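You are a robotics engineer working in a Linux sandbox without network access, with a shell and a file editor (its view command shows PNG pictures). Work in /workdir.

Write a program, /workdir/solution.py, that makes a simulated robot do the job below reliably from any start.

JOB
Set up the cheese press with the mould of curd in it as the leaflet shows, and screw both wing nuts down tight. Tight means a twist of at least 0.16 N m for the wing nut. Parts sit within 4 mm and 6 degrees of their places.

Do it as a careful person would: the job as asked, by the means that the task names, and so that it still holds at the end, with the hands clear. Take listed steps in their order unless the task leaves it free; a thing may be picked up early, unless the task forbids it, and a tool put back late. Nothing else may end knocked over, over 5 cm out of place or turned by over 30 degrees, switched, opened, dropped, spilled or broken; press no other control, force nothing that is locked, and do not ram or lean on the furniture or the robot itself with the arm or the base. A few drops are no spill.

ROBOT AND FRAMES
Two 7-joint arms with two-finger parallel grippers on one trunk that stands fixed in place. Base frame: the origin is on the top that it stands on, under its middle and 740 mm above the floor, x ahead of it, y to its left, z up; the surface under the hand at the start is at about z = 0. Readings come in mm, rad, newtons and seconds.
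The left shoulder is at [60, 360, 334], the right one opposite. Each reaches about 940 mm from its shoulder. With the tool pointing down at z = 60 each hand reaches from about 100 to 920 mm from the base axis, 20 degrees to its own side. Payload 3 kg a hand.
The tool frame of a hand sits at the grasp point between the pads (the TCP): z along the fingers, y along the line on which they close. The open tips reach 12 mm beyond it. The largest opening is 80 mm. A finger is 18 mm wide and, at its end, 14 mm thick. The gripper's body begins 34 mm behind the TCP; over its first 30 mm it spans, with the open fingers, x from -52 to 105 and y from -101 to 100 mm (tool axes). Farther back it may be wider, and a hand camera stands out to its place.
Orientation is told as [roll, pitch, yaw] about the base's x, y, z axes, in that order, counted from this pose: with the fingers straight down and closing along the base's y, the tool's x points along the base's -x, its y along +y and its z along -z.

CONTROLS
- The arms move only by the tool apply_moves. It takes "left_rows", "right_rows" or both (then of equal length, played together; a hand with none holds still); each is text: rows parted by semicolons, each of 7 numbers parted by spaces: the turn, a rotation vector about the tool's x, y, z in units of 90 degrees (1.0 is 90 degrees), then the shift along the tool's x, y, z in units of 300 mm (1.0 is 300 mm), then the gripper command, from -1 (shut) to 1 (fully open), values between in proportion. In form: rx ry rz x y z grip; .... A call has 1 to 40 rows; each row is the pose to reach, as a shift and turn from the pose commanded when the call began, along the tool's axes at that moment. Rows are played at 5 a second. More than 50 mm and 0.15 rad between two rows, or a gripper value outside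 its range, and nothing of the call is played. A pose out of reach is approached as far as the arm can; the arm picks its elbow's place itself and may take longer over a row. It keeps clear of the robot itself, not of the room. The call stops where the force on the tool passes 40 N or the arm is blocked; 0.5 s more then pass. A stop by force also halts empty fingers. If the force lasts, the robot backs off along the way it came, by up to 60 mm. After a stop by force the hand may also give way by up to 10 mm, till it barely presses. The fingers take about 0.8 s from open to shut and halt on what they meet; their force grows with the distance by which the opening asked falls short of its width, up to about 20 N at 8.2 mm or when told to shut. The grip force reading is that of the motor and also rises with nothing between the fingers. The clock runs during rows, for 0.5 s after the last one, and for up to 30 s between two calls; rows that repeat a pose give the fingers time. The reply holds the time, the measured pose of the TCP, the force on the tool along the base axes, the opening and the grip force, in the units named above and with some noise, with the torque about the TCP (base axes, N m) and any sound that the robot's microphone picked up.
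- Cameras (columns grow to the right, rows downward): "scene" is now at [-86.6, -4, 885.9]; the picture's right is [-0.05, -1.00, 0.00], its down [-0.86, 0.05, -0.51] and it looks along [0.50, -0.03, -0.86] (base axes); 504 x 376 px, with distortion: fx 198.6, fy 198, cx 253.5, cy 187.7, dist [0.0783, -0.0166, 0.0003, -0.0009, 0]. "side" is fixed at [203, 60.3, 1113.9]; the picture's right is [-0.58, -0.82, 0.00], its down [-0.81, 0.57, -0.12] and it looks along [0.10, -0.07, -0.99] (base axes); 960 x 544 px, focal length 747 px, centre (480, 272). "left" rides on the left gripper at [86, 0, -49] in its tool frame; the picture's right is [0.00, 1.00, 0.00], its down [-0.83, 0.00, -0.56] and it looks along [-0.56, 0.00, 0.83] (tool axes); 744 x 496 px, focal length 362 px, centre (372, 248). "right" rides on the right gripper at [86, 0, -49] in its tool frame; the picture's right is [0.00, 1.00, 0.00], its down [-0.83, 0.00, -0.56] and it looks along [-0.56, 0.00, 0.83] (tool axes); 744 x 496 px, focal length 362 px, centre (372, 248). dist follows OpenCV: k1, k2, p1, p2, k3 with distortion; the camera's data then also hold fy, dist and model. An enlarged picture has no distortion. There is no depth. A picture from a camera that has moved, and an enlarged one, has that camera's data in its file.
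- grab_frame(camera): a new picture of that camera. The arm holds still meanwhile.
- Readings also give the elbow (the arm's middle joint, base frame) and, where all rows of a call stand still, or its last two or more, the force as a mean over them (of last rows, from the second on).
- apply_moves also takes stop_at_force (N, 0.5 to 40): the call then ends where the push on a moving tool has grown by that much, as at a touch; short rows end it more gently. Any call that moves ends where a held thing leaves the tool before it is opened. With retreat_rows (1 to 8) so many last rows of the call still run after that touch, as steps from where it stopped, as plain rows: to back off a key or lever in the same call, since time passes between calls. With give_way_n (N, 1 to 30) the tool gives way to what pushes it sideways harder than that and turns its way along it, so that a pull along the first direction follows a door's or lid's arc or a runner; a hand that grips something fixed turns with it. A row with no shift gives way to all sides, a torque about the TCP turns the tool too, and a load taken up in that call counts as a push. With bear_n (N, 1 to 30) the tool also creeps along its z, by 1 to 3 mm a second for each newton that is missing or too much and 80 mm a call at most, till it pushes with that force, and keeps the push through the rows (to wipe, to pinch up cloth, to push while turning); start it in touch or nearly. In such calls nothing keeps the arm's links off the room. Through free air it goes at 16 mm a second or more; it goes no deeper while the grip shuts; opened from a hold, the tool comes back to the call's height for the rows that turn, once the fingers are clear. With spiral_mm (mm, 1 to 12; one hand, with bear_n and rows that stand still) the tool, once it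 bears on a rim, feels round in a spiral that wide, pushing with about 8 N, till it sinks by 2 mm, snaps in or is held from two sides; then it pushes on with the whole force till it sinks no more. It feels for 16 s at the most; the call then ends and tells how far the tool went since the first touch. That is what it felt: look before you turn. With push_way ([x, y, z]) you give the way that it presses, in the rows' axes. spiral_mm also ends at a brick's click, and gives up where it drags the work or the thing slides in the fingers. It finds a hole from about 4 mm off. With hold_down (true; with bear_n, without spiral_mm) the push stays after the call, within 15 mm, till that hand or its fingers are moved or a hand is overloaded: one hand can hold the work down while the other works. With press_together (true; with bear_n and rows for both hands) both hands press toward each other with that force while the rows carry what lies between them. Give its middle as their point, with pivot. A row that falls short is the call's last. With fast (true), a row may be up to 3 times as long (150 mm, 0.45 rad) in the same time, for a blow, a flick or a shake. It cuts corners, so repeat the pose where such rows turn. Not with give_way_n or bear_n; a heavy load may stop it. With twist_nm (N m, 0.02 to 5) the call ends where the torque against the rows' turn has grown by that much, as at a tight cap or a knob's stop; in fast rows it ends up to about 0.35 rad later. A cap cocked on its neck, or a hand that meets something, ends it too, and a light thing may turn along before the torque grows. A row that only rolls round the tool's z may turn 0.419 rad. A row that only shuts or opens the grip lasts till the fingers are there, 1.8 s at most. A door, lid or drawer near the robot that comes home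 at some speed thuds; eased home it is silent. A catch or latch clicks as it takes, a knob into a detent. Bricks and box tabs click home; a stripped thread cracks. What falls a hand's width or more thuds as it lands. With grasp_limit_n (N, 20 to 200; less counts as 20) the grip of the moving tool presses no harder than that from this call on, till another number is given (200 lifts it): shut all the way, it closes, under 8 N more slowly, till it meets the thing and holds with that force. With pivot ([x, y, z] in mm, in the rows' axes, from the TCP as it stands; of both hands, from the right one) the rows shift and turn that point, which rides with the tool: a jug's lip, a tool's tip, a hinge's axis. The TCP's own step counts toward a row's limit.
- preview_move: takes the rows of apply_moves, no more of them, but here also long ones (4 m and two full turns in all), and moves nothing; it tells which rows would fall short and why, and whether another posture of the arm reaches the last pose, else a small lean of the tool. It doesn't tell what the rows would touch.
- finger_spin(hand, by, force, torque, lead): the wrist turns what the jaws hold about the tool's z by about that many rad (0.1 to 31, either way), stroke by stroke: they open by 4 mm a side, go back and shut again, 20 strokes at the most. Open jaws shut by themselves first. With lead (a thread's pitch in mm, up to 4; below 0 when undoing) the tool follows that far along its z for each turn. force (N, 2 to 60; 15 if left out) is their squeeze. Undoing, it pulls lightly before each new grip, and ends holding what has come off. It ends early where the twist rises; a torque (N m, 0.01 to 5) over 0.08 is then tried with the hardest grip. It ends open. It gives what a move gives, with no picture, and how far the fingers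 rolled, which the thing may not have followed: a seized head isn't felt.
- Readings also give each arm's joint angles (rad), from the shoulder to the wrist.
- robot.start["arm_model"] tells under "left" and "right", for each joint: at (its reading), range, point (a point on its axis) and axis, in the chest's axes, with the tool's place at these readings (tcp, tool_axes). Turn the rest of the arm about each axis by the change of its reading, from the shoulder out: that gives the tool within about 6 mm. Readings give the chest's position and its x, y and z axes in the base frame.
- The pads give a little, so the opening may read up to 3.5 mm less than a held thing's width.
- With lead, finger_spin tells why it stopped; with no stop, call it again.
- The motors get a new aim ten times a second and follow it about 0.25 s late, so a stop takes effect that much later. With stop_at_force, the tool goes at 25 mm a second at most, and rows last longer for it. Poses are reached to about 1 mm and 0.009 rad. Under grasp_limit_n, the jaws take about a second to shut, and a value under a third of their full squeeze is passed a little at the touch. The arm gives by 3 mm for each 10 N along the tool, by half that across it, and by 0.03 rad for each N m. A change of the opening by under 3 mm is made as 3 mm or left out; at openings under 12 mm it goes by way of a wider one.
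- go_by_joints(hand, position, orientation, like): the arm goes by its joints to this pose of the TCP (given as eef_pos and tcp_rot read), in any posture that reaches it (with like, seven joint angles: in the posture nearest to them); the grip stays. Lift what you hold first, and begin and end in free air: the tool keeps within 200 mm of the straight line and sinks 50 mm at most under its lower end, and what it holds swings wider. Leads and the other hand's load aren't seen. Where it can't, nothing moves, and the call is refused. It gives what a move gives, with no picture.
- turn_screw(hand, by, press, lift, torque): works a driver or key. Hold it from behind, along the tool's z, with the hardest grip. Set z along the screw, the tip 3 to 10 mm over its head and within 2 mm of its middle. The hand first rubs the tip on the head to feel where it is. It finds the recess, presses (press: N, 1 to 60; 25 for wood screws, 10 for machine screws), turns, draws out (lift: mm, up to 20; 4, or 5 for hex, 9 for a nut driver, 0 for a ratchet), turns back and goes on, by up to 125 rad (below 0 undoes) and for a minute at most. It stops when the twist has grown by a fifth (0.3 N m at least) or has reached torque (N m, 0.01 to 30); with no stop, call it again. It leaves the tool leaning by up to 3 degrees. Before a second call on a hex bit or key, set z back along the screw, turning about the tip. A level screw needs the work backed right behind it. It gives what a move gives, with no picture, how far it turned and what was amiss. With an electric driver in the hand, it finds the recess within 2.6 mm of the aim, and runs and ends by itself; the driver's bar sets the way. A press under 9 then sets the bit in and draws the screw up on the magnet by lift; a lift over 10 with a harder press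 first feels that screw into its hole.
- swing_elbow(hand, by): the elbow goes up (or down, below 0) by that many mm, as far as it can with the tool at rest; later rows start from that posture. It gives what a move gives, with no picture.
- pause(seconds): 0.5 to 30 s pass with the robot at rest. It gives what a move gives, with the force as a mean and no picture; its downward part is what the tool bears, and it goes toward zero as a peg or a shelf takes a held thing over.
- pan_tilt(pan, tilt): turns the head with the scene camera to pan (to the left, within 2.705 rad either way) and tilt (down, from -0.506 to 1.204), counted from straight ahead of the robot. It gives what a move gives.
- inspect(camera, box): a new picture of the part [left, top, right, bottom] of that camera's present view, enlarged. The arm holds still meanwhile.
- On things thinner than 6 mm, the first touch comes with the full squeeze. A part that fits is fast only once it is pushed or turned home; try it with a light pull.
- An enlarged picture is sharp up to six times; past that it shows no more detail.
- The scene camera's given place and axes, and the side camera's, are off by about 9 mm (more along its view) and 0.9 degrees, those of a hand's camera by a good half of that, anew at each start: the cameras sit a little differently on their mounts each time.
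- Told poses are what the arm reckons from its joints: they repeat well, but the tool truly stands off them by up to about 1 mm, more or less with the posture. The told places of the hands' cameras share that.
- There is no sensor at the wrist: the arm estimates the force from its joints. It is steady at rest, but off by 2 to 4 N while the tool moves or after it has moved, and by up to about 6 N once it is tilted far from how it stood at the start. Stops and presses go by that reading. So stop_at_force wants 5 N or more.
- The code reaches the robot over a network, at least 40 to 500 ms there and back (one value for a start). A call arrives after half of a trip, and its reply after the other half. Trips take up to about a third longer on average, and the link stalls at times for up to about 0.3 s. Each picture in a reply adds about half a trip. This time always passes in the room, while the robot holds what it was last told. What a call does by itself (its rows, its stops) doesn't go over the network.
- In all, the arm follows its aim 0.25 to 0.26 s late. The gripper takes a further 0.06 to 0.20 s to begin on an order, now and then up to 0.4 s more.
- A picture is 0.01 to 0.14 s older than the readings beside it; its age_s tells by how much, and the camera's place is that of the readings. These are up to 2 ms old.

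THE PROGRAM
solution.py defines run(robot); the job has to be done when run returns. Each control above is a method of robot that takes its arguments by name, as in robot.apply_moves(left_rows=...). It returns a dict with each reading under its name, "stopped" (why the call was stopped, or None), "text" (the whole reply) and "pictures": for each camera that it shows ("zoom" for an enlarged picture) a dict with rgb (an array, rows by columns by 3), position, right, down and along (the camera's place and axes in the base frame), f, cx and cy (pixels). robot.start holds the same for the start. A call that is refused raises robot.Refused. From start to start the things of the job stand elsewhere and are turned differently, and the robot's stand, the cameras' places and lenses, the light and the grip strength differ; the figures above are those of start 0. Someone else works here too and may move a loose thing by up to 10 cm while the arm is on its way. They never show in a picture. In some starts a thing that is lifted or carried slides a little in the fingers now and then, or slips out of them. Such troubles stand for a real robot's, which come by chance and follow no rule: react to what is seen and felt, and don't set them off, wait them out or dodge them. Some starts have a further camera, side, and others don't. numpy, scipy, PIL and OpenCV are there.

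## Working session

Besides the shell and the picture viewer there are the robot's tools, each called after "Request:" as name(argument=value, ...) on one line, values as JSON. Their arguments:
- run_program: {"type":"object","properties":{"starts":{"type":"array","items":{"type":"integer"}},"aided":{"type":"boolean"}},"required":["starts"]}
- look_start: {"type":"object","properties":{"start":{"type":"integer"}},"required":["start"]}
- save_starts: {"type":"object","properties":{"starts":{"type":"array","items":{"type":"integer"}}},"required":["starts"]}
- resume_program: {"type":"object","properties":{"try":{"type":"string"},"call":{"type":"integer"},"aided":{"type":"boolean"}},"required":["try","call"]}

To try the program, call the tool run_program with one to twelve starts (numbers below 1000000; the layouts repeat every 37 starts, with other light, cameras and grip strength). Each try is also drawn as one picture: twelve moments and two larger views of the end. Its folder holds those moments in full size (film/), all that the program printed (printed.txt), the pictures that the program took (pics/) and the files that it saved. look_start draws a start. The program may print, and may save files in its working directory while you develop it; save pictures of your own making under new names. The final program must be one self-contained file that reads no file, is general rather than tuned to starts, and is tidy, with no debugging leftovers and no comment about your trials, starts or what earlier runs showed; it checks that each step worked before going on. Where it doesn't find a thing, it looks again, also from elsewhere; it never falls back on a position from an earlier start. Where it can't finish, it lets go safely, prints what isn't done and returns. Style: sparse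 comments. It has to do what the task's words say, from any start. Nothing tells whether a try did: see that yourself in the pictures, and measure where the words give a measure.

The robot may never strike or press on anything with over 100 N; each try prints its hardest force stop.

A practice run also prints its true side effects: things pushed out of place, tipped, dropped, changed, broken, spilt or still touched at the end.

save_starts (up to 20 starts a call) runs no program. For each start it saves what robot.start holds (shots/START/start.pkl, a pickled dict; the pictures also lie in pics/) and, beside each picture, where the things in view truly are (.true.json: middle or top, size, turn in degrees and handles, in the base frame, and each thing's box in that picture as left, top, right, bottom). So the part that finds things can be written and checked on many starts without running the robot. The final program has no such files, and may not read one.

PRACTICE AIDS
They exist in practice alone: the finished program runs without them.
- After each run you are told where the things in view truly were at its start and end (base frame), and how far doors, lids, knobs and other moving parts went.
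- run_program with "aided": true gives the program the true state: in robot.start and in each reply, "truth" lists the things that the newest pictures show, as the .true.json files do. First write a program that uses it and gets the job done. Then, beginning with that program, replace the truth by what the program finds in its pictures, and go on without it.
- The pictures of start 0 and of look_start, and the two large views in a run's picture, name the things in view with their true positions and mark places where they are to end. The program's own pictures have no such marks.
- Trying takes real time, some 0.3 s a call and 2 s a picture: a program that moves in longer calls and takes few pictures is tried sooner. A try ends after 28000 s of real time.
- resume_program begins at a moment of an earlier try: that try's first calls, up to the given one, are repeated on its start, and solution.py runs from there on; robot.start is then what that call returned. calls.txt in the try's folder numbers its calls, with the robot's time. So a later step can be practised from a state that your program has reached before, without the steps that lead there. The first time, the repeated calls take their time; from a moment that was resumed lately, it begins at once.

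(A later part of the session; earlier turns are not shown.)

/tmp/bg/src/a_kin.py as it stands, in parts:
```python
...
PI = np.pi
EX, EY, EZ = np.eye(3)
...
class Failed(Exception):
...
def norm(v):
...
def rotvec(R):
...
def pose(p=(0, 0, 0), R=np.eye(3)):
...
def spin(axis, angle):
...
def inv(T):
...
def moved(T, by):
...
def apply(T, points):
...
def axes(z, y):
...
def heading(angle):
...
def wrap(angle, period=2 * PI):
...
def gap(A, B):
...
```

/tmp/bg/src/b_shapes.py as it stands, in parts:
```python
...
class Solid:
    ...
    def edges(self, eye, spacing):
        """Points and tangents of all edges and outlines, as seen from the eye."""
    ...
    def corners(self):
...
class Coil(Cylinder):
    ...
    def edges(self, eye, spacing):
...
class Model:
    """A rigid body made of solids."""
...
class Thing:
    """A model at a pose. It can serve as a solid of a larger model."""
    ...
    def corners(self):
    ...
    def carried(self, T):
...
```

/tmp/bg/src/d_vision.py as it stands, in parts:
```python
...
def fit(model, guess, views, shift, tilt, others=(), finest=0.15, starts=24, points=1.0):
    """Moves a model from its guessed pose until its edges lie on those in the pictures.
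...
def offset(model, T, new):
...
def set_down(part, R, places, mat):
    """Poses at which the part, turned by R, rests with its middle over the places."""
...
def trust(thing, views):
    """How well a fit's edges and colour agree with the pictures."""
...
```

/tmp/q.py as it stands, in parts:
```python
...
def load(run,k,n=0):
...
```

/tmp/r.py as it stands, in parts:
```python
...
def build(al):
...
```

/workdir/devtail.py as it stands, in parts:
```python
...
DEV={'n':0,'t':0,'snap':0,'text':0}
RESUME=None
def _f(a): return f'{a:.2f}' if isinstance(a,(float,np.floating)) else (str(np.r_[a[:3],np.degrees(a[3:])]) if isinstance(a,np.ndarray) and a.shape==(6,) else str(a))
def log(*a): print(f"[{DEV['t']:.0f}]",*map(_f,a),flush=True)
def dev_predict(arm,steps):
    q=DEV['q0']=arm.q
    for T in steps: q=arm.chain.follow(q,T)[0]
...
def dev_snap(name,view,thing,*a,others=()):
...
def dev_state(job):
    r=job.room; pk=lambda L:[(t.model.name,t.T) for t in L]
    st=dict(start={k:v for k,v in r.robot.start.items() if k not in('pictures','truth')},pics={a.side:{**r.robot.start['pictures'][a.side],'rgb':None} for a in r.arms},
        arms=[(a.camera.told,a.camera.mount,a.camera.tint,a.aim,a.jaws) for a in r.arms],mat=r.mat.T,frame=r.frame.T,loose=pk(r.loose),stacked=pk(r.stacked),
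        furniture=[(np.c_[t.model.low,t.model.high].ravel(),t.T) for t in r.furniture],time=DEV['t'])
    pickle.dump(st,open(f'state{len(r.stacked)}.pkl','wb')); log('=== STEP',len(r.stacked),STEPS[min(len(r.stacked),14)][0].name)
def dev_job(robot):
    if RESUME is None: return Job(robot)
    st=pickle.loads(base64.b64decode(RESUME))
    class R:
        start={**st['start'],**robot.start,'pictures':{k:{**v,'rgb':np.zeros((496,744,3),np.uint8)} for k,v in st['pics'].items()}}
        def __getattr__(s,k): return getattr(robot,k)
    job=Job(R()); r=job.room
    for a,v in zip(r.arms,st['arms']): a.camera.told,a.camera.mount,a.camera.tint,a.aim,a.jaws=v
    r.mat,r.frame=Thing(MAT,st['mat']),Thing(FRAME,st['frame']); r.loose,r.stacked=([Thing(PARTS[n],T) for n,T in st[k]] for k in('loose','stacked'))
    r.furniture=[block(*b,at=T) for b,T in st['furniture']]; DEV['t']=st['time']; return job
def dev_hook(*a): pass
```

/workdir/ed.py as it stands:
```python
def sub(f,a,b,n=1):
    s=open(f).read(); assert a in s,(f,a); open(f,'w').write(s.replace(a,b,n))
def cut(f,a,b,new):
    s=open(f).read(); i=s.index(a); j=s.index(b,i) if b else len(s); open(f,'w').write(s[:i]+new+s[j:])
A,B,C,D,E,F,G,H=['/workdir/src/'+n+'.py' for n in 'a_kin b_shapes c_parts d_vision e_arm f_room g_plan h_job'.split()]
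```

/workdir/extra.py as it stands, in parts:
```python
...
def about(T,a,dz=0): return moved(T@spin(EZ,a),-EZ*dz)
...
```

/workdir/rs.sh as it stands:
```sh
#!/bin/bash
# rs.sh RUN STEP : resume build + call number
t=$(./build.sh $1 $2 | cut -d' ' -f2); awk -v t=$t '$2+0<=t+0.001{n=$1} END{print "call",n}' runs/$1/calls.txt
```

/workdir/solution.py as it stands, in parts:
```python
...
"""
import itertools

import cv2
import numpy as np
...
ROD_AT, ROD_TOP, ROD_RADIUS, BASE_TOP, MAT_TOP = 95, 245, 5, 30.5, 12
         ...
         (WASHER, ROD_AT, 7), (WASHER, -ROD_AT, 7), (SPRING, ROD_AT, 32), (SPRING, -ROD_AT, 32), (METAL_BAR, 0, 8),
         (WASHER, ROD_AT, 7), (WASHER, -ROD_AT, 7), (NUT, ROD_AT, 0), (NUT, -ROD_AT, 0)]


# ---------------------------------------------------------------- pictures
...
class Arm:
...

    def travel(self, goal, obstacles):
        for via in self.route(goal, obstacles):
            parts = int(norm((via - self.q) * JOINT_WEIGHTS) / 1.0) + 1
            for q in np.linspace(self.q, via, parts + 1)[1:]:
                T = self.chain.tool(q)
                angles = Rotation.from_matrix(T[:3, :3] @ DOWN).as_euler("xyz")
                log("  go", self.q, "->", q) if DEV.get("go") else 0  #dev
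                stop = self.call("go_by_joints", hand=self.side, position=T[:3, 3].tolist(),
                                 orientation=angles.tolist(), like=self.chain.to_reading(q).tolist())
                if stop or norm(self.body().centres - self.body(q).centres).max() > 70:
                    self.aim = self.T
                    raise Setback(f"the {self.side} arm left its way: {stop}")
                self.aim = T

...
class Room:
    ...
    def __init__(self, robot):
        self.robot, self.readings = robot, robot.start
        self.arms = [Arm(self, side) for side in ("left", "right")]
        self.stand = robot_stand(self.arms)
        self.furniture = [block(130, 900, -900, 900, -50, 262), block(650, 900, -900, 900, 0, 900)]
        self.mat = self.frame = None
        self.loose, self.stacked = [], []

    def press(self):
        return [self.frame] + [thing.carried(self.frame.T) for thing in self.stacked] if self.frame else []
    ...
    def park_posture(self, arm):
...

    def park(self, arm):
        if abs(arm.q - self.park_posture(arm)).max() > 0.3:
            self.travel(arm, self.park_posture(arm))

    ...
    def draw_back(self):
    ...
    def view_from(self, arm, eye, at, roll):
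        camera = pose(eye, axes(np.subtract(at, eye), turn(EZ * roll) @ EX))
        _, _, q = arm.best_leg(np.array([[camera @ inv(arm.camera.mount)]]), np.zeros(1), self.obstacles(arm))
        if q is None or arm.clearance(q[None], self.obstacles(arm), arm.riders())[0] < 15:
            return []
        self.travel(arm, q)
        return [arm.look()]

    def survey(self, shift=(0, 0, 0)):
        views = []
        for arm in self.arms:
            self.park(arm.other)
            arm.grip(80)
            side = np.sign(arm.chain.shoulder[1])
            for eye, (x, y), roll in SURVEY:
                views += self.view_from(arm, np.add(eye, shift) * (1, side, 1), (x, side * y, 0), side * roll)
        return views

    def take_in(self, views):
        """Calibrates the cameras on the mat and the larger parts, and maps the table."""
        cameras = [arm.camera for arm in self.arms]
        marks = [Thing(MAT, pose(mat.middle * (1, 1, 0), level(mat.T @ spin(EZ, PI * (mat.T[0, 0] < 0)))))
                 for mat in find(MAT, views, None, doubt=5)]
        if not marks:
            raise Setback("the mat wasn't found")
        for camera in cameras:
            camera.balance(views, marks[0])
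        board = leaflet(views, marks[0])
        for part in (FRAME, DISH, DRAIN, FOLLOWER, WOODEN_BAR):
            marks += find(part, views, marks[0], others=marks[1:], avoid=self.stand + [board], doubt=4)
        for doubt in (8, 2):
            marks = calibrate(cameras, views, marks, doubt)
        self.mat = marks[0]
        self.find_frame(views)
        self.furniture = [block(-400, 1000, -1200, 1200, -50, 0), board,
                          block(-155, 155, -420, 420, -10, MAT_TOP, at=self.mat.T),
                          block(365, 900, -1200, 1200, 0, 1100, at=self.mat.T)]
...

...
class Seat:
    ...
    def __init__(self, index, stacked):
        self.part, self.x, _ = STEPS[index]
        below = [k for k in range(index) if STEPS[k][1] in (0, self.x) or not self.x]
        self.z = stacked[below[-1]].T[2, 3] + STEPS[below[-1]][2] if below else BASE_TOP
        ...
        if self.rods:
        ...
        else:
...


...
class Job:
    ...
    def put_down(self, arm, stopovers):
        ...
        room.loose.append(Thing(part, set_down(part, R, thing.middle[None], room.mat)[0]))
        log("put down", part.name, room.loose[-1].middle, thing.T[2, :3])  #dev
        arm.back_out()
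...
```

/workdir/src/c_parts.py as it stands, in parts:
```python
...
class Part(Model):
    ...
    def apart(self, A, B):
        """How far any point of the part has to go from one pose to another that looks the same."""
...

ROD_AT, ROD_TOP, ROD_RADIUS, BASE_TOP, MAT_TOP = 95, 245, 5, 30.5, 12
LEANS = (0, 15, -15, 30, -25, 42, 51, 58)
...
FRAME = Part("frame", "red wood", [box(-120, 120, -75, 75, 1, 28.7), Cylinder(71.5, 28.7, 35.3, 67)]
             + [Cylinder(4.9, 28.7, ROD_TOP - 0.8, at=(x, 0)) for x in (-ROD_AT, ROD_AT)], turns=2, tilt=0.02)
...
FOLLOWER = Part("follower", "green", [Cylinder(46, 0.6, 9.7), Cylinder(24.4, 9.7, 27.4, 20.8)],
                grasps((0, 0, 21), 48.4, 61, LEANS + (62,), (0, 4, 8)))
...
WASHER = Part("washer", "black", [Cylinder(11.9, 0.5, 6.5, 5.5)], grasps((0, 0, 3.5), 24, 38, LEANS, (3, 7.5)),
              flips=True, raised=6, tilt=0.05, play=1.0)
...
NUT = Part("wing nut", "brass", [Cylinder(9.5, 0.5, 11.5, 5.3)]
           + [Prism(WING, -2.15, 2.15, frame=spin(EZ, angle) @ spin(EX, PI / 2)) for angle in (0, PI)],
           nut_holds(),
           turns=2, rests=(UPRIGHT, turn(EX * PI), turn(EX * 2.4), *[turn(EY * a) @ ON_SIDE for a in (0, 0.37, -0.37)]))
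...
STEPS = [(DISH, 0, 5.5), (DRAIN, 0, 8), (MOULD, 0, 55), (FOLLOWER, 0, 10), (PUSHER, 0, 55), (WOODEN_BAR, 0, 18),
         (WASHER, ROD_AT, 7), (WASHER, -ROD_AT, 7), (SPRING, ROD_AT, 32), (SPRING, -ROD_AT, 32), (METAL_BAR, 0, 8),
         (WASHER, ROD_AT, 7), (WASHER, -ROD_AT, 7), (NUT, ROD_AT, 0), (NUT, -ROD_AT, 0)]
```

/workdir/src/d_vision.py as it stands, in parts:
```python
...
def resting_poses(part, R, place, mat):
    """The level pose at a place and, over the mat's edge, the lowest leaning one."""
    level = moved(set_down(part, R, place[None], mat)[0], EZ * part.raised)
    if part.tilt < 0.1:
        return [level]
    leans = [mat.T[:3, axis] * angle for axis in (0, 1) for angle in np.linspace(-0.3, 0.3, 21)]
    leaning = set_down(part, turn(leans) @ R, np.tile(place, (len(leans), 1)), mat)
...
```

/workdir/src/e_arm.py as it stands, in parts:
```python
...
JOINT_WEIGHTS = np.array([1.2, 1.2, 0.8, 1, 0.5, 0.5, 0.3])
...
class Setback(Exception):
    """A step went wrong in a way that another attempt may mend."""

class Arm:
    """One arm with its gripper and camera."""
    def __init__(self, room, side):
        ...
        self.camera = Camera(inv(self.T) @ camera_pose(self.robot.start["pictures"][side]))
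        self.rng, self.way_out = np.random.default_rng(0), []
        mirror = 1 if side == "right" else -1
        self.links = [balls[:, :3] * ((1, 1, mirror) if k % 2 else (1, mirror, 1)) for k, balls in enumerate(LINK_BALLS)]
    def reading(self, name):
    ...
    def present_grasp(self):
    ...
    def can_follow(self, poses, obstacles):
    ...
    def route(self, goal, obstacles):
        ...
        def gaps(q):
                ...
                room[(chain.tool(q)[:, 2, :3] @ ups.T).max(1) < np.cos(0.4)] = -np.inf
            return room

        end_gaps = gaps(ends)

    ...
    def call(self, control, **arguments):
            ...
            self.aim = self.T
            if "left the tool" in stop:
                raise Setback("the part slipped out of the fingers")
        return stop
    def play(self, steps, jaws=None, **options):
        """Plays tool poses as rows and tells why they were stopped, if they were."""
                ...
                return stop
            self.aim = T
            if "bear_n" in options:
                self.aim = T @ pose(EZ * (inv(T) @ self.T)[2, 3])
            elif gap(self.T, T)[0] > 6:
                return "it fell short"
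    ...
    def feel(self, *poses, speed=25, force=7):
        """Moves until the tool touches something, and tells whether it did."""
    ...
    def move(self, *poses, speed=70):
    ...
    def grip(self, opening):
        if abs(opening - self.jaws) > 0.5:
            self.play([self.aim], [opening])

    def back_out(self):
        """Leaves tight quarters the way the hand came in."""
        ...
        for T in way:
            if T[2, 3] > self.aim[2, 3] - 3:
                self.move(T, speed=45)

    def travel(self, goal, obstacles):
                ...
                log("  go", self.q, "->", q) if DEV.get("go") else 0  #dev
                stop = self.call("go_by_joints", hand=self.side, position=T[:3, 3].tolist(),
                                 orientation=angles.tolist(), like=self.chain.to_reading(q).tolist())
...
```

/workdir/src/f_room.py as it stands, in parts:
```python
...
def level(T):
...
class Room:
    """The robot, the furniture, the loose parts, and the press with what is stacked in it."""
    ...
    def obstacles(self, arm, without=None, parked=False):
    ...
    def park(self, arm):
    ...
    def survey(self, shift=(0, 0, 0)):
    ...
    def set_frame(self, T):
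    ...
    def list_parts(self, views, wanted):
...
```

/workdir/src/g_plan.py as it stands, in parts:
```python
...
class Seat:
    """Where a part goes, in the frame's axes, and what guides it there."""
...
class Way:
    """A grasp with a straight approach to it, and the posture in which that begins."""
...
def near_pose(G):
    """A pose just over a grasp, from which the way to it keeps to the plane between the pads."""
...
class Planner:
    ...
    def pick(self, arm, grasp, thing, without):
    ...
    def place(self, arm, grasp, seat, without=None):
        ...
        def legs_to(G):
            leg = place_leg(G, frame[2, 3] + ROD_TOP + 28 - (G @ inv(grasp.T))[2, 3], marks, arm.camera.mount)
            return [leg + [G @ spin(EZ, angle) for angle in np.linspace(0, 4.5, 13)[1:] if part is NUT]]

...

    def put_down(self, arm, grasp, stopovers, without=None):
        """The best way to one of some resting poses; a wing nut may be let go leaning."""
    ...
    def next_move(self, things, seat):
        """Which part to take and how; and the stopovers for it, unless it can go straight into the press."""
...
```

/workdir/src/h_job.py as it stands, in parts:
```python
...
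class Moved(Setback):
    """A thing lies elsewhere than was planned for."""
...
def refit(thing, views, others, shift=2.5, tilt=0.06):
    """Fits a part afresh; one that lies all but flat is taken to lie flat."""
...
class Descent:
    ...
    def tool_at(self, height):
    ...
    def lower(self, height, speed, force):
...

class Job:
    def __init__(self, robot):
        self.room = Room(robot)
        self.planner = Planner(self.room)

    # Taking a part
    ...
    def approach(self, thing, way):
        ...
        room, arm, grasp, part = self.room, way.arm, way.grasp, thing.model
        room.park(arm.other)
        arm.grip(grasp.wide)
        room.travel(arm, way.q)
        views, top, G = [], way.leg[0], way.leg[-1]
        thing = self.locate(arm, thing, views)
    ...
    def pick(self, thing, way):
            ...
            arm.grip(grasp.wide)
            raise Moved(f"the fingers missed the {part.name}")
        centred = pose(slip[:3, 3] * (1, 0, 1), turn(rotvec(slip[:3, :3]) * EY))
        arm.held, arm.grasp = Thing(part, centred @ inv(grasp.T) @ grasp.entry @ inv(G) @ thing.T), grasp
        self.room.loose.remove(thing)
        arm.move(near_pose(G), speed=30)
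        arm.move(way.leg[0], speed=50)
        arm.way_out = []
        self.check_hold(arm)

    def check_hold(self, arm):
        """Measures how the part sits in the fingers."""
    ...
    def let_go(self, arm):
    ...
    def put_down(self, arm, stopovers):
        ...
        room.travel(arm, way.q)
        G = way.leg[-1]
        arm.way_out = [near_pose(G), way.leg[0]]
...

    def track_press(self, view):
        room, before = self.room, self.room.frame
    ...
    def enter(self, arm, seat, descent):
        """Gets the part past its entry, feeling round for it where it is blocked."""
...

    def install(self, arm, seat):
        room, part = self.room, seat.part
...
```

```bash
cd /workdir
rm extra.py; python3 - <<'EOF'
from ed import *
# ---- arm
sub(E,"""        self.rng, self.way_out = np.random.default_rng(0), []
""","""        self.rng, self.way_out, self.barred = np.random.default_rng(0), [], []
""")
sub(E,"""            return room

        end_gaps""","""            for barred in self.barred:
                room[norm((q - barred) * JOINT_WEIGHTS) < min(0.4, 0.7 * norm((ends - barred) * JOINT_WEIGHTS).min())] = -np.inf
            return room

        end_gaps""")
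sub(E,"""            if "left the tool" in stop:
                raise""","""            if "left the tool" in stop and self.held:
                self.held = None
                raise""")
sub(E,"""                stop = self.call("go_by_joints",""","""                self.barred.append(q)
                stop = self.call("go_by_joints",""")
sub(E,"""                self.aim = T

    def look""","""                self.aim = T
                self.barred.pop()

    def look""")
sub(E,"""            if T[2, 3] > self.aim[2, 3] - 3:
                self.move(T, speed=45)
""","""            if T[2, 3] > self.aim[2, 3] - 3 and self.feel(T, force=14):
                self.way_out = way
                raise Stuck(f"the {self.side} hand is caught")
""")
sub(E,'''class Arm:''','''class Stuck(Setback):
    """A hand can't go back the way it came."""


class Arm:''')
sub(E,"""        if abs(opening - self.jaws) > 0.5:
            self.play([self.aim], [opening])
""","""        if abs(opening - self.jaws) > 0.5 or self.held is None and abs(opening - self.opening) > 3:
            self.play([self.aim], [opening])
""")
# ---- vision
sub(D,"""    level = moved(set_down(part, R, place[None], mat)[0], EZ * part.raised)
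    if part.tilt < 0.1:
        return [level]
""","""    level = set_down(part, R, place[None], mat)[0]
    if part.tilt < 0.1:
        return [moved(level, EZ * height) for height in {0, part.raised}]
""")
# ---- parts / plan
sub(C,"ROD_AT, ROD_TOP,","SWEEP = 4.3\nROD_AT, ROD_TOP,")
sub(G,"np.linspace(0, 4.5, 13)[1:]","np.linspace(0, SWEEP + 0.2, 13)[1:]")
sub(G,'''    def put_down(self''','''    def visit(self, seat):
        """The best way for either empty hand to a seat."""
        holds = [grasp for grasp in seat.part.holds if grasp.final]
        for grasp in holds:
            way = min((self.place(arm, grasp, seat) for arm in self.room.arms), key=lambda way: way.cost)
            if way.arm:
                return way
        raise Setback(f"no hand gets to the seat of the {seat.part.name}")

    def put_down(self''')
# ---- job
sub(H,'''class Job:
    def __init__(self, robot):
        self.room = Room(robot)
        self.planner = Planner(self.room)
''','''class Crank:
    """Fingers that stand on either side of a nut on its rod and push its wings round with their edges.

    Nothing is clamped, so the rod isn't pulled about. Angles count about the tool's z from the start pose.
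    """
    GAP, CLEAR, TOUCH, SLACK = 27, 64, 0.74, 0.4

    def __init__(self, arm, start, wings):
        self.arm, self.start, self.angle = arm, start, 0.0
        self.wings = np.arctan2(-wings @ start[:3, 0], wings @ start[:3, 1]) - 0.25

    def turn_to(self, angle, step, **options):
        angles = np.linspace(self.angle, angle, int(abs(angle - self.angle) / step) + 2)
        stop = self.arm.play([self.start @ spin(EZ, a) for a in angles], **options)
        self.angle = angle + wrap(rotvec((inv(self.start) @ self.arm.aim)[:3, :3])[2] - angle)
        if stop and "torque grew" not in stop:
            raise Setback(f"the {self.arm.side} arm stopped: {stop}")

    @property
    def twist(self):
        return self.arm.reading("wrist_torque")[2]

    def stroke(self, free):
        """Pushes the wings on, briskly through a free angle, until they resist or the wrist's sweep ends.

        Tells how far they went and what twist they bore. The twist is the drop in the reading as the
        fingers let go, for the reading itself wanders while the arm moves.
        """
        arm = self.arm
        self.turn_to((self.wings - self.TOUCH - self.SLACK) % PI, 0.39)
        arm.grip(self.GAP)
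        first = self.angle + self.SLACK
        self.turn_to(min(first + max(free, 0), SWEEP), 0.2, **({"twist_nm": 0.5} if free > 0 else {}))
        while self.angle < SWEEP - 0.01:
            self.turn_to(self.angle + 0.08, 0.1)
            log("   step", self.angle, self.twist, arm.opening, arm.reading("grip_force")) if self.twist > 0.1 or arm.reading("grip_force") > 1.5 else 0  #dev
            if self.twist > 0.2 or arm.reading("grip_force") > 2 or self.angle < first + free:
                break
        self.wings = max(self.angle, first) + self.TOUCH
        loaded = self.twist
        arm.grip(self.CLEAR)
        return max(self.angle - first, 0), loaded - self.twist


class Job:
    def __init__(self, robot):
        self.room = Room(robot)
        self.planner = Planner(self.room)
        self.way, self.failures, self.wound, self.tight = Way(), 0, {}, set()

    def set_out(self, way, opening=None):
        """Brings a hand to where a way begins."""
        self.way = way
        self.room.park(way.arm.other)
        if opening:
            way.arm.grip(opening)
        self.room.travel(way.arm, way.q)
''')
sub(H,"""        room.park(arm.other)
        arm.grip(grasp.wide)
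        room.travel(arm, way.q)
""","""        self.set_out(way, grasp.wide)
""")
sub(H,"""            raise Moved(f"the fingers missed the {part.name}")""","""            raise Setback(f"the fingers missed the {part.name}")""")
sub(H,"""        self.room.loose.remove(thing)
        arm.move(near_pose(G), speed=30)""","""        self.room.loose.remove(thing)
        self.failures = 0
        arm.move(near_pose(G), speed=30)""")
cut(H,"    def put_down(self","        G = way.leg[-1]",'''    def put_down(self, arm, stopovers=None):
        """Sets the held part down on free ground, at one of the given resting poses if it can."""
        room, part, planner = self.room, arm.held.model, self.planner
        way = planner.put_down(arm, arm.present_grasp(), stopovers or [])
        if not way.arm:
            anywhere = planner.stopovers(part, part.rests, arm.T[:3, 3])
            way = planner.put_down(arm, arm.present_grasp(), anywhere)
            way = way if way.arm else planner.put_down(arm, arm.grasp, anywhere)
        if not way.arm:
            raise Setback(f"there is no room to put the {part.name} down")
        self.set_out(way)
''')
cut(H,"    def track_press(self","        self.check_hold(arm)\n        guide",'''    def track_press(self, arm):
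        """Measures where the press stands, and searches for it if it has been moved."""
        room, before, views = self.room, self.room.frame, [arm.look()]
        press = Model([Thing(FRAME)] + room.stacked)

        def fit_from(T, shift, yaw):
            return fit(press, T, views, (shift, shift, 0.05), (1e-4, 1e-4, yaw), room.loose, finest=0.3)

        found = fit_from(before.T, 3, 0.015)
        dev_snap("press", views[0], found, offset(press, before.T, found.T))  #dev
        if found.support < 0.33:
            steps = itertools.product(range(-100, 101, 25), range(-100, 101, 25), (-0.25, 0, 0.25))
            guesses = [moved(before.T, (x, y, 0)) @ spin(EZ, yaw) for x, y, yaw in steps]
            best = max((fit_from(T, 10, 0.1) for T in guesses), key=lambda option: option.support * option.count ** 0.3)
            if best.support > 1.3 * found.support:
                found = fit_from(best.T, 3, 0.015)
            dev_snap("press search", views[0], found, offset(press, before.T, found.T))  #dev
        if found.support < 0.24:
            raise Setback("the press isn't to be seen")
        room.set_frame(found.T)
        if FRAME.apart(before.T, found.T) > 10:
            raise Moved("the press has moved")

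    def sight(self, arm, way, things):
        """Looks at each of some things in the press from both sides. Tells the pictures and the pose over the seat."""
        *stops, top = way.leg[::3][:2 * len(things) + 1]
        views = []
        for k, T in enumerate(stops):
            arm.move(T)
            views.append(arm.look(things[k // 2].carried(self.room.frame.T).corners(), 6))
        return views, top

    def line_up(self, arm, seat, way):
        """Measures the seat and the hold, and brings the part just over its entry."""
        room = self.room
        views, top = self.sight(arm, way, seat.marks)
''')
cut(H,"    def install(self",None,'''    def sink(self, arm, seat, descent, way):
        """Lowers a part that has entered until it rests on its seat; a washer may slide the last bit."""
        part = seat.part
        drop = (self.room.frame.back @ way.bottom @ inv(way.grasp.T))[2, 3] - seat.z
        for force in (7, 10, 14):
            if descent.height < drop + 6 or not descent.lower(drop + 4, 25, force):
                break
        if drop < 1:
            descent.lower(-4, 6, 5)
        log("height", part.name, descent.height, "entry", seat.entry, "drop", drop)  #dev
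        if descent.height > (seat.entry - 8 if part is WASHER else 8 if seat.rods or part is FOLLOWER else 4):
            raise Setback(f"the {part.name} doesn't go down to its seat")

    def start_thread(self, arm, seat, descent):
        """Sets the nut on its rod and turns it, until a light pull shows that the thread holds it."""
        for aside in np.vstack([np.zeros(3), heading(np.arange(4) * PI / 2)]):
            descent.aside = aside
            arm.move(descent.tool_at(seat.entry + 4), speed=30)
            descent.lower(seat.entry - 4, 6, 5)
            start, axis = arm.aim, pose(apply(arm.aim, arm.held.T[:3, 3] * (1, 0, 1)))
            steps = [axis @ spin(EZ, -angle) @ inv(axis) @ start for angle in np.linspace(0, SWEEP, 32)]
            if not arm.can_follow(steps[::4], self.room.obstacles(arm)):
                raise Setback("the wrist can't turn the nut as it is held")
            arm.way_out = [moved(steps[-1], EZ * 30)]
            arm.play(steps, bear_n=4)
            height, pressed = arm.T[2, 3], arm.aim
            arm.feel(moved(pressed, EZ * 4), speed=5, force=9)
            log("thread", aside, descent.height - seat.entry, "sank", start[2, 3] - height, "rise", arm.T[2, 3] - height, arm.reading("wrist_force"))  #dev
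            if arm.T[2, 3] < height + 1.8:
                arm.move(pressed)
                self.wound[seat.x] = SWEEP
                return
            arm.move(*[moved(T, EZ * 8) for T in steps[::-4] + [start]])
            self.check_hold(arm)
        raise Setback("the nut doesn't take the thread")

    def install(self, arm, seat):
        room, part = self.room, seat.part
        way = self.planner.place(arm, arm.present_grasp(), seat)
        if not way.arm:
            self.failures += 1
            raise Moved(f"the {part.name} can't be put in as it is held")
        self.set_out(way)
        self.track_press(arm)
        descent = self.line_up(arm, seat, way)
        dev_hook(self, arm, seat, locals())  #dev
        if part is NUT:
            self.start_thread(arm, seat, descent)
        else:
            self.enter(arm, seat, descent)
            self.sink(arm, seat, descent, way)
        left = self.let_go(arm)
        arm.back_out()
        target = left.T if part is NUT else descent.target
        views = [arm.look(apply(target, part.corners), 12)]
        arm.move(moved(arm.aim, (way.leg[0] - descent.top)[:3, 3] * (part is not NUT)))
        self.confirm(seat, target, views + [arm.look(apply(target, part.corners), 12)])

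    def find_at(self, seat, target, views):
        """The part as the pictures show it at or near its seat."""
        part, others = seat.part, self.room.press()[:seat.index + 1]
        if part is NUT:
            fits = [fit(NUT, target @ spin(EZ, k * PI / 8), views, (1.5, 1.5, 4), (0.01, 0.01, 0.2), others) for k in range(8)]
            return max(fits, key=lambda option: trust(option, views))
        seen = refit(Thing(part, target), views, others, 2, 0.03)
        crooked = refit(Thing(part, target), views, others, 6, 0.15) if not seat.rods else seen
        return crooked if trust(crooked, views) > 1.3 * trust(seen, views) + 0.05 else seen

    def confirm(self, seat, target, views):
        """Counts the part as stacked if the pictures show it at its seat."""
        room, part = self.room, seat.part
        seen = self.find_at(seat, target, views)
        dev_snap("seated", views[-1], seen, trust(seen, views), offset(part, target, seen.T), others=room.press())  #dev
        if trust(seen, views) < 0.15:
            raise Setback(f"the {part.name} isn't at its seat")
        off = abs(offset(part, target, seen.T))
        if not seat.rods and (norm(off[:2]) > 3.5 or off[2] > 4.5 or abs(seen.T[2, 2]) < np.cos(0.08)):
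            room.loose.append(seen)
            raise Moved(f"the {part.name} sits crooked")
        T = seat.T if seat.rods and part is not NUT else room.frame.back @ seen.T
        room.stacked.append(Thing(part, pose((*T[:2, 3], T[2, 3] if part in (FOLLOWER, NUT) else seat.z), level(T))))

    def tighten(self, index):
        """Runs a nut down its rod until it bears well over the twist that is asked for."""
        room, seat = self.room, Seat(index, self.room.stacked)
        way = self.planner.visit(seat)
        arm = way.arm
        self.set_out(way, Crank.CLEAR)
        self.track_press(arm)
        views, top = self.sight(arm, way, [room.stacked[index]])
        nut = self.find_at(seat, room.frame.T @ room.stacked[index].T, views)
        dev_snap("nut", views[-1], nut, trust(nut, views), apply(room.frame.back, nut.T[:3, 3]))  #dev
        if trust(nut, views) < 0.15:
            raise Setback("the nut isn't to be seen on its rod")
        start = pose((*nut.T[:2, 3], room.frame.T[2, 3] + seat.z + 21), top[:3, :3])
        arm.move(moved(start, EZ * 45))
        arm.way_out = [arm.aim]
        if arm.feel(start) and gap(arm.T, start)[0] > 3:
            raise Setback("the fingers met something on their way to the nut")
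        crank, twists = Crank(arm, start, nut.T[:3, 0]), [0]
        try:
            while max(twists) < 0.27 and sum(twist > 0.2 for twist in twists) < 3:
                if self.wound[seat.x] > 50:
                    raise Failed("a wing nut turns on and on")
                angle, twist = crank.stroke(FREE_RUN - self.wound[seat.x] if max(twists) < 0.1 else 0)
                self.wound[seat.x] += angle
                twists.append(twist)
                log("stroke", angle, "wound", self.wound[seat.x], "twist", twist)  #dev
        finally:
            arm.way_out = [moved(arm.aim, EZ * 45)]
            wings = (room.frame.back @ start @ spin(EZ, crank.wings))[:3, 1]
            height = max(ROD_TOP - self.wound[seat.x] * PITCH / (2 * PI), seat.z)
            room.stacked[index] = Thing(NUT, pose((seat.x, 0, height), axes(EZ, np.cross(EZ, wings))))
            arm.grip(Crank.CLEAR)
        self.wound[seat.x] = max(self.wound[seat.x], FREE_RUN)
        self.tight.add(index)
        arm.back_out()

    # Keeping track

    def take_stock(self, seat, attempt):
        """Looks for a part that isn't accounted for: at its seat, then all over the table."""
        room, part = self.room, seat.part
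        if attempt and self.last_picked is seat.index:
            way = self.planner.visit(seat)
            self.set_out(way, way.grasp.ajar)
            self.track_press(way.arm)
            views, _ = self.sight(way.arm, way, [Thing(part, seat.T)] * len(seat.marks))
            try:
                return self.confirm(seat, room.frame.T @ moved(seat.T, EZ * seat.entry * (part is NUT)), views)
            except Moved:
                raise
            except Setback:
                pass
        room.list_parts(room.survey(), [step[0] for step in STEPS[seat.index:]])
        log("listed", [(t.model.name, t.middle.round().tolist()) for t in room.loose])  #dev

    def advance(self, index):
        """One go at getting a part into the press, from whatever state the last go has left."""
        room, seat = self.room, Seat(index, self.room.stacked)
        arm = next((arm for arm in room.arms if arm.held), None)
        if arm and self.failures > 1:
            return self.put_down(arm)
        if arm:
            self.check_hold(arm)
            return self.install(arm, seat)
        things = [thing for thing in room.loose if thing.model is seat.part]
        if self.astray or not things:
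            return self.take_stock(seat)
        thing, way, stopovers = self.planner.next_move(things, seat)
        self.pick(thing, way)
        if stopovers is None:
            return self.install(way.arm, seat)
        self.failures = 2
        self.put_down(way.arm, stopovers)

    def free_hands(self):
        for arm in self.room.arms:
            if arm.held and not 2 < arm.opening < 78:
                arm.held = None
            try:
                arm.back_out()
            except Stuck:
                if arm.held:
                    self.let_go(arm)
                arm.back_out()

    def persist(self, action, done, tries):
        """Repeats an action until it has had its effect, steering clear of ways that have failed."""
        self.planner.tried.clear()
        for _ in range(tries):
            if done():
                return
            self.way = Way()
            try:
                self.free_hands()
                action()
            except Setback as trouble:
                log("SETBACK", trouble)  #dev
                self.trouble = trouble
                self.failures += 1
                if not self.way.arm:
                    self.planner.tried.clear()
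                elif not isinstance(trouble, Moved):
                    self.planner.tried.append((self.way.arm, self.way.bottom))
        if not done():
            raise Failed(self.trouble)

    def run(self):
        room = self.room
        self.persist(room.take_in, lambda: room.loose or room.stacked, 4)
        for index in range(len(room.stacked), len(STEPS)):
            dev_state(self)  #dev
            self.persist(lambda: self.advance(index), lambda: len(room.stacked) > index, 16)
        dev_state(self)  #dev
        for index in (14, 13, 14):
            self.tight.discard(index)
            self.persist(lambda: self.tighten(index), lambda: index in self.tight, 5)

    def wind_up(self):
        """Leaves the hands empty and clear."""
        room = self.room
        for arm in room.arms:
            for action, done in ((lambda: self.put_down(arm), lambda: not arm.held), (lambda: room.park(arm), lambda: room.is_parked(arm))):
                try:
                    self.persist(action, done, 3)
                except Failed as failure:
                    print(f"The {arm.side} arm stays where it is: {failure}.")

    def left_to_do(self):
        return ([f"put in the {part.name}" for part, _, _ in STEPS[len(self.room.stacked):]]
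                + ["tighten a wing nut"] * (2 - len(self.tight)))


def run(robot):
    job = Job(robot)
    job = dev_job(robot)  #dev
    try:
        job.run()
    except Failed as failure:
        print(f"Stopped: {failure}.")
    job.wind_up()
    print("Not done: " + ", ".join(job.left_to_do()) + "." if job.left_to_do() else "The press is set up and tight.")
''')
EOF
```

```text
(no output)
```

```bash
cd /workdir; python3 - <<'EOF'
from ed import *
sub(G,"        self.part, self.x, _ = STEPS[index]\n","        self.index, (self.part, self.x, _) = index, STEPS[index]\n")
sub(C,"SWEEP = 4.3\n","SWEEP, FREE_RUN, PITCH = 4.3, 24, 1.5\n")
sub(C,"(NUT, -ROD_AT, 0)]\n","(NUT, -ROD_AT, 0)]\nTIGHTENING = (14, 13, 14)\n")
sub(H,"self.way, self.failures, self.wound, self.tight = Way(), 0, {}, set()","""self.way, self.failures, self.trouble, self.searches = Way(), 0, None, []
        self.wound, self.rounds = {ROD_AT: FREE_RUN, -ROD_AT: FREE_RUN}, 0""")
sub(H," or self.angle < first + free:",":")
sub(H,"        self.failures = 0\n        arm.move(near","        self.failures, self.searches = 0, [self.search_seat, self.search_table]\n        arm.move(near")
sub(H,"""        log("put down",""","""        self.searches = []
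        log("put down",""")
sub(H,"arm.move(moved(arm.aim, (way.leg[0] - descent.top)[:3, 3] * (part is not NUT)))","arm.move(arm.aim @ spin(EZ, -1) if part is NUT else way.leg[0])")
sub(H,"        off = abs(offset(part, target, seen.T))\n","        self.searches, off = [], abs(offset(part, target, seen.T))\n")
sub(H,"""            raise Setback("the nut isn't to be seen on its rod")""","""            room.stacked, self.rounds, self.searches = room.stacked[:index], 0, [self.search_seat, self.search_table]
            raise Setback("a wing nut isn't to be seen on its rod")""")
sub(H,"""                if self.wound[seat.x] > 50:
                    raise Failed("a wing nut turns on and on")""","""                if self.wound[seat.x] > FREE_RUN + 40 or sum(twist > 0.1 for twist in twists) > 6:
                    raise Failed("a wing nut turns on without getting tight")""")
sub(H,"        self.tight.add(index)\n","        self.rounds += 1\n")
cut(H,"    def take_stock(","    def free_hands",'''    def search_seat(self, seat):
        way, part = self.planner.visit(seat), seat.part
        self.set_out(way, way.grasp.ajar)
        self.track_press(way.arm)
        views, _ = self.sight(way.arm, way, [Thing(part, seat.T)] * len(seat.marks))
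        self.confirm(seat, self.room.frame.T @ moved(seat.T, EZ * 5 * (part is NUT)), views)

    def search_table(self, seat):
        room = self.room
        room.list_parts(room.survey(), [part for part, _, _ in STEPS[seat.index:]])
        log("listed", [(t.model.name, t.middle.round().tolist()) for t in room.loose])  #dev
        if all(thing.model is not seat.part for thing in room.loose):
            raise Setback(f"the {seat.part.name} isn't to be found")

    def advance(self):
        """One go at the next thing to do, from whatever state the last go has left."""
        room = self.room
        if len(room.stacked) == len(STEPS):
            return self.tighten(TIGHTENING[self.rounds])
        seat = Seat(len(room.stacked), room.stacked)
        arm = next((arm for arm in room.arms if arm.held), None)
        if arm and self.failures > 1:
            return self.put_down(arm)
        if arm:
            self.check_hold(arm)
            return self.install(arm, seat)
        things = [thing for thing in room.loose if thing.model is seat.part]
        if self.searches or not things:
            self.searches = self.searches or [self.search_table, self.search_seat]
            return self.searches.pop(0)(seat)
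        thing, way, stopovers = self.planner.next_move(things, seat)
        self.pick(thing, way)
        if stopovers is None:
            return self.install(way.arm, seat)
        self.failures = 1
        self.put_down(way.arm, stopovers)

''')
sub(H,"""            raise Setback(f"the {seat.part.name} isn't to be found")
""","""            raise Setback(f"the {seat.part.name} isn't to be found")
        self.searches = []
""")
cut(H,"    def run(self):","def run(robot)",'''    @property
    def progress(self):
        return len(self.room.stacked) + self.rounds

    def run(self):
        room = self.room
        self.persist(room.take_in, lambda: room.loose or room.stacked, 4)
        while self.progress < len(STEPS) + len(TIGHTENING):
            dev_state(self)  #dev
            self.persist(self.advance, lambda reached=self.progress: self.progress > reached, 16)

    def wind_up(self, arm):
        """Leaves a hand empty and clear."""
        room = self.room
        with suppress(Failed):
            self.persist(lambda: self.put_down(arm), lambda: not arm.held, 3)
        if arm.held:
            with suppress(Setback):
                arm.way_out = [arm.aim]
                arm.feel(moved(arm.aim, -EZ * arm.aim[2, 3]))
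            self.let_go(arm)
        with suppress(Failed):
            self.persist(lambda: room.park(arm), lambda: room.is_parked(arm), 3)

    def left_to_do(self):
        return ([f"put in the {part.name}" for part, _, _ in STEPS[len(self.room.stacked):]]
                + ["tighten a wing nut"] * (2 - self.rounds))


''')
sub(H,"    job.wind_up()\n","    for arm in sorted(job.room.arms, key=lambda arm: not arm.held):\n        job.wind_up(arm)\n")
sub(A,"import itertools\n","import itertools\nfrom contextlib import suppress\n")
cut(F,"    def park(self","    def travel(",'''    def is_parked(self, arm):
        return abs(arm.q - self.park_posture(arm)).max() < 0.3

    def park(self, arm):
        if not self.is_parked(arm):
            self.travel(arm, self.park_posture(arm))

''')
sub(F,"""        self.travel(arm, q)
        return [arm.look()]
""","""        with suppress(Setback):
            self.travel(arm, q)
        return [arm.look()]
""")
sub(F,"""    def survey(self, shift=(0, 0, 0)):
        views = []
""","""    def survey(self):
        \"\"\"Pictures of the whole table, each time from other places.\"\"\"
        views, shift = [], next(self.shifts)
""")
sub(F,"        self.loose, self.stacked = [], []\n","""        self.loose, self.stacked = [], []
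        self.shifts = itertools.cycle([(0, 0, 0), (40, 50, 30), (-30, -40, 60)])
""")
sub(F,'''    def take_in(self, views):
        """Calibrates the cameras on the mat and the larger parts, and maps the table."""
        cameras = [arm.camera for arm in self.arms]
''','''    def take_in(self):
        """Calibrates the cameras on the mat and the larger parts, and maps the table."""
        self.draw_back()
        views, cameras = self.survey(), [arm.camera for arm in self.arms]
''')
f='devtail.py'
sub(f,"time=DEV['t'])","time=DEV['t'],wound=job.wound,rounds=job.rounds)")
sub(f,"open(f'state{len(r.stacked)}.pkl','wb')); log('=== STEP',len(r.stacked),","open(f'state{job.progress}.pkl','wb')); log('=== STEP',job.progress,")
sub(f,"DEV['t']=st['time']; return job","DEV['t']=st['time']; job.wound=st.get('wound',job.wound); job.rounds=st.get('rounds',0); return job")
sub(f,"    if RESUME is None: return Job(robot)\n","    if RESUME is None: return Job(robot)\n")
sub(H,"    job = Job(robot)\n    job = dev_job(robot)  #dev\n","    job = Job(robot)  #final\n    job = dev_job(robot)  #dev\n")
EOF
cat > build.sh <<'EOF'
#!/bin/bash
# build.sh            dev build;  build.sh final;  build.sh RUN STEP  (resume build; prints the call number)
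cd /workdir
if [ "$1" = final ]; then cat src/[a-z]_*.py | grep -v '#dev$' | sed 's/  #final$//' > solution.py; exit; fi
cat src/[a-z]_*.py devtail.py | grep -v '#final$' > solution.py
if [ -n "$2" ]; then echo "RESUME='$(base64 -w0 runs/$1/state$2.pkl)'" >> solution.py
 python3 -c "import pickle;print('time',pickle.load(open('runs/$1/state$2.pkl','rb'))['time'])"; fi
[ -f extra.py ] && cat extra.py >> solution.py; true
EOF
grep -n "take_in\|survey(" /tmp/*.py dev*.py | head; ./rs.sh 032_start0 13; python3 -m pyflakes solution.py 2>&1 | head; python3 -c "import ast;ast.parse(open('solution.py').read())"
```

```text
/tmp/m.py:11:    d,c,vs=survey(n)
/tmp/t.py:3:    t0=time.time(); d,cams,V=survey(n,False); M=true_mat(d['truth']); true=[true_thing(t,M) for t in d['truth']]
/tmp/x.py:18:        for v in room.survey(arm): out['views'].append((arm.side,v.picture,v.tool,arm.mount))
devvis.py:26:def survey(n,cal=True):
call 536
python3.13: No module named pyflakes
```

Request:
resume_program(try="032_start0", call=536)

```text
start 0: the program ran to its end; ended at 1251 s after 404 calls; force stops 0; side effects: none; picture: runs/036_start0/film.png
truly, at the start (base frame, mm): cheese press frame middle [318.0, 40.0, 135.0], turned -90.0 degrees; whey dish middle [305.0, 325.0, 24.0], turned -90.0 degrees; drain plate middle [462.0, 325.0, 23.0], turned -90.0 degrees; mould of curd middle [472.0, -225.0, 55.0], turned -90.0 degrees; round follower middle [285.0, -220.0, 26.0], turned -90.0 degrees; pusher block middle [442.0, -374.0, 40.0], turned 29.0 degrees; wooden press bar middle [380.0, 208.0, 31.0], turned 0.0 degrees; metal top bar middle [380.0, -128.0, 26.0], turned 0.0 degrees; thick washer middle [260.0, -320.0, 24.0], turned -90.0 degrees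; thick washer middle [366.0, -320.0, 24.0], turned -90.0 degrees; pressure spring middle [194.0, 180.0, 16.0], turned -24.0 degrees; thick washer middle [313.0, -320.0, 24.0], turned -90.0 degrees; thick washer middle [419.0, -320.0, 24.0], turned -90.0 degrees; pressure spring middle [336.0, 449.0, 28.0], turned -32.0 degrees; wing nut middle [420.0, 427.0, 24.0], turned -90.0 degrees; wing nut middle [490.0, 427.0, 24.0], turned -90.0 degrees
truly, at the end (base frame, mm): cheese press frame middle [318.0, 40.0, 135.0], turned -90.0 degrees; whey dish middle [317.0, 41.0, 55.0], turned -102.0 degrees; drain plate middle [317.0, 41.0, 59.0], turned -90.0 degrees; mould of curd middle [318.0, 42.0, 98.0], turned -120.0 degrees; round follower middle [317.0, 43.0, 125.0], turned -16.0 degrees; pusher block middle [317.0, 43.0, 148.0], turned -178.0 degrees; wooden press bar middle [318.0, 40.0, 185.0], turned -90.0 degrees; metal top bar middle [318.0, 41.0, 237.0], turned 90.0 degrees; thick washer middle [318.0, -55.0, 244.0], turned -16.0 degrees; thick washer middle [318.0, -54.0, 197.0], turned -112.0 degrees; pressure spring middle [319.0, 136.0, 217.0], turned -17.0 degrees; thick washer middle [318.0, 136.0, 244.0], turned -164.0 degrees; thick washer middle [318.0, 136.0, 197.0], turned -114.0 degrees; pressure spring middle [319.0, -54.0, 217.0], turned 157.0 degrees; wing nut middle [318.0, 135.0, 262.0], turned 0.0 degrees; wing nut middle [318.0, -55.0, 262.0], turned -75.0 degrees
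/87 0.08 [ 0.64  0.04  5.    0.02  1.99 -0.42]
[796]   s18 guide 0.59/268 [-0.37  0.05  0.98 -0.    0.    0.  ]
[799]   s19 hold 0.57/87 0.57 [-0.11  0.02  0.09 -0.11 -0.13  0.18]
[802]   stop apply_moves the force on the tool changed by as much as was as [ 1.1 -0.6  1.3]
[811] thread [0. 0. 0.] -0.45 sank 0.70 rise 0.00 [-0.1 -1.7 -5.1]
[818]   s20 seated 0.48/188 0.42 [-0.08  0.14 -0.68  0.3   0.06 -0.27]
[818] === STEP 15 wing nut
[826]   s21 press 0.52/709 [-0.26  0.01 -0.   -0.   -0.    0.08]
[829]   s22 nut 0.56/156 0.50 [-94.97   0.29 244.96]
[841] stroke 1.00 wound 5.30 twist 0.01
[850] stroke 3.14 wound 8.44 twist 0.02
[860] stroke 3.14 wound 11.58 twist 0.03
[870] stroke 3.14 wound 14.72 twist -0.04
[880] stroke 3.14 wound 17.86 twist 0.03
[890] stroke 3.14 wound 21.00 twist 0.03
[902] stroke 3.16 wound 24.16 twist -0.01
[931]    step 3.09 0.13 27.40 0.1
[946] stroke 3.12 wound 27.28 twist 0.04
[966]    step 2.35 0.28 27.40 0.7
[967] stroke 1.20 wound 28.48 twist 0.03
[996] stroke 2.00 wound 30.48 twist 0.01
[1019]    step 2.49 0.28 30.00 5.2
[1020] stroke 1.28 wound 31.76 twist 0.40
[1022] === STEP 16 wing nut
[1027]   s23 press 0.51/418 [ 0.33 -0.02 -0.   -0.   -0.    0.1 ]
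[1030]   s24 nut 0.61/192 0.50 [ 95.19   0.08 244.59]
[1042] stroke 2.30 wound 6.60 twist 0.02
[1052] stroke 3.14 wound 9.74 twist 0.04
[1062] stroke 3.14 wound 12.88 twist 0.01
[1072] stroke 3.14 wound 16.02 twist 0.05
[1081] stroke 3.14 wound 19.16 twist 0.02
[1091] stroke 3.14 wound 22.30 twist 0.02
[1108]    step 3.58 0.14 27.40 0.4
[1108]    step 3.66 0.11 27.40 0.6
[1110]    step 3.82 0.12 27.40 0.7
[1111]    step 3.90 0.13 27.40 0.6
[1117] stroke 3.14 wound 25.44 twist 0.07
[1129]    step 1.63 0.16 27.40 0.8
[1130]    step 1.71 0.16 27.40 0.0
[1131]    step 1.79 0.16 27.40 0.3
[1146]    step 2.99 0.14 27.10 0.3
[1147]    step 3.07 0.15 27.10 1.0
[1164] stroke 3.20 wound 28.64 twist 0.03
[1170]    step 1.29 0.16 27.40 0.9
[1171]    step 1.37 0.11 27.10 0.1
[1191]    step 3.05 0.15 27.40 0.7
[1205]    step 4.17 0.18 28.10 3.3
[1206] stroke 2.96 wound 31.60 twist 0.18
[1212]    step 1.11 0.35 28.40 2.9
[1214] stroke 0.08 wound 31.68 twist 0.26
[1218]    step 1.19 0.49 30.00 5.0
[1219] stroke 0.08 wound 31.76 twist 0.49
[1222] === STEP 17 wing nut
[1226]   s25 press 0.54/654 [-0.2   0.44  0.   -0.    0.   -0.09]
[1230]   s26 nut 0.64/190 0.54 [-95.01   0.75 238.65]
[1242]    step 2.74 0.20 29.40 5.2
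[1243] stroke 0.32 wound 32.08 twist 0.28
The press is set up and tight.
```

```bash
cd /workdir; cp -r src /tmp/src_036; ./build.sh; python3 - <<'EOF'
import cv2,numpy as np
a=[cv2.imread(f'runs/036_start0/s0{k}.jpg') for k in (24,26)]
cv2.imwrite('/tmp/m.png',np.hstack([cv2.resize(x,(640,427)) for x in a]))
EOF
```

```text
(no output)
```

View /tmp/m.png

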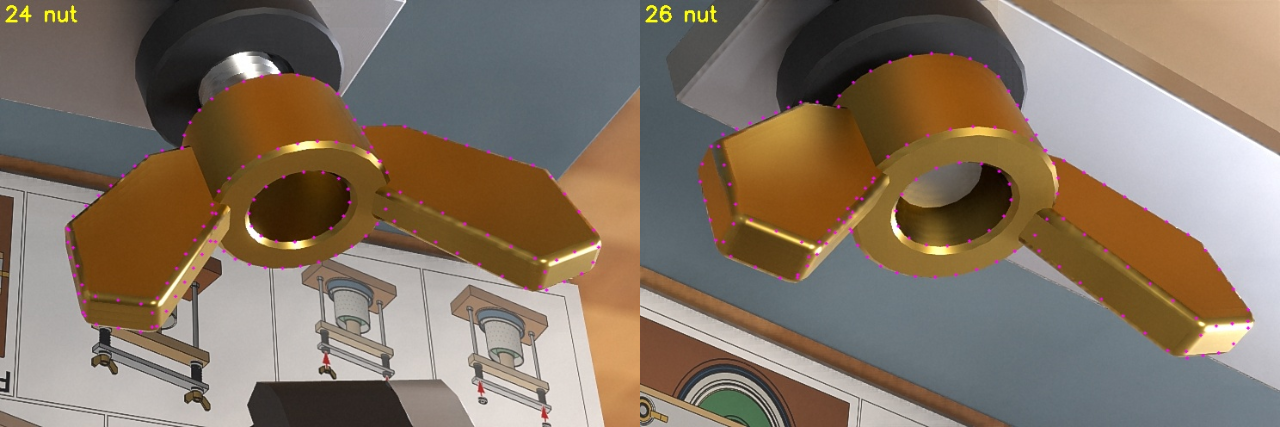

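```bash
cd /workdir; python3 - <<'EOF'
from ed import *
sub('devtail.py','''def log(*a): print(f"[{DEV['t']:.0f}]",*map(_f,a),flush=True)''','''def log(*a):
    if DEV.get('stdout'): return print(f"[{DEV['t']:.0f}]",*map(_f,a),flush=True)
    with open('log.txt','a') as f: print(f"[{DEV['t']:.0f}]",*map(_f,a),file=f)''')
EOF
echo "DEV['stdout']=1" >> dev.py; cat dev.py; cat > lg.sh <<'EOF'
#!/bin/bash
# lg.sh RUN : setbacks and outcome of each start of a run
for d in /workdir/runs/$1_start*; do echo "## $(basename $d) $(tail -1 $d/calls.txt | cut -d' ' -f1-3) | $(tail -2 $d/printed.txt | tr '\n' ' ' | cut -c1-150)"
awk '/=== STEP/{s=$4} /SETBACK|SOUND|TEXT|put down|listed|no touch|entry [1-9]|stroke.*twist 0.[2-9]/{print "  " s, substr($0,1,170)}' $d/log.txt | head -${2:-24}; done
EOF
chmod +x lg.sh; ./build.sh; ls start0 start0/pics
```

```text
import glob as _g
for _f in sorted(_g.glob('/workdir/src/[a-z]_*.py')): exec(compile(open(_f).read(),_f,'exec'))
exec(open('/workdir/devvis.py').read()); exec(open('/workdir/fake.py').read())
import time

def dev_call(*a): pass
def log(*a): pass
def dev_predict(*a): pass
DEV['stdout']=1
start0:
pics

start0/pics:
000_left.json
000_left.png
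000_right.json
000_right.png
000_scene.json
000_scene.png
000_side.json
000_side.png
```

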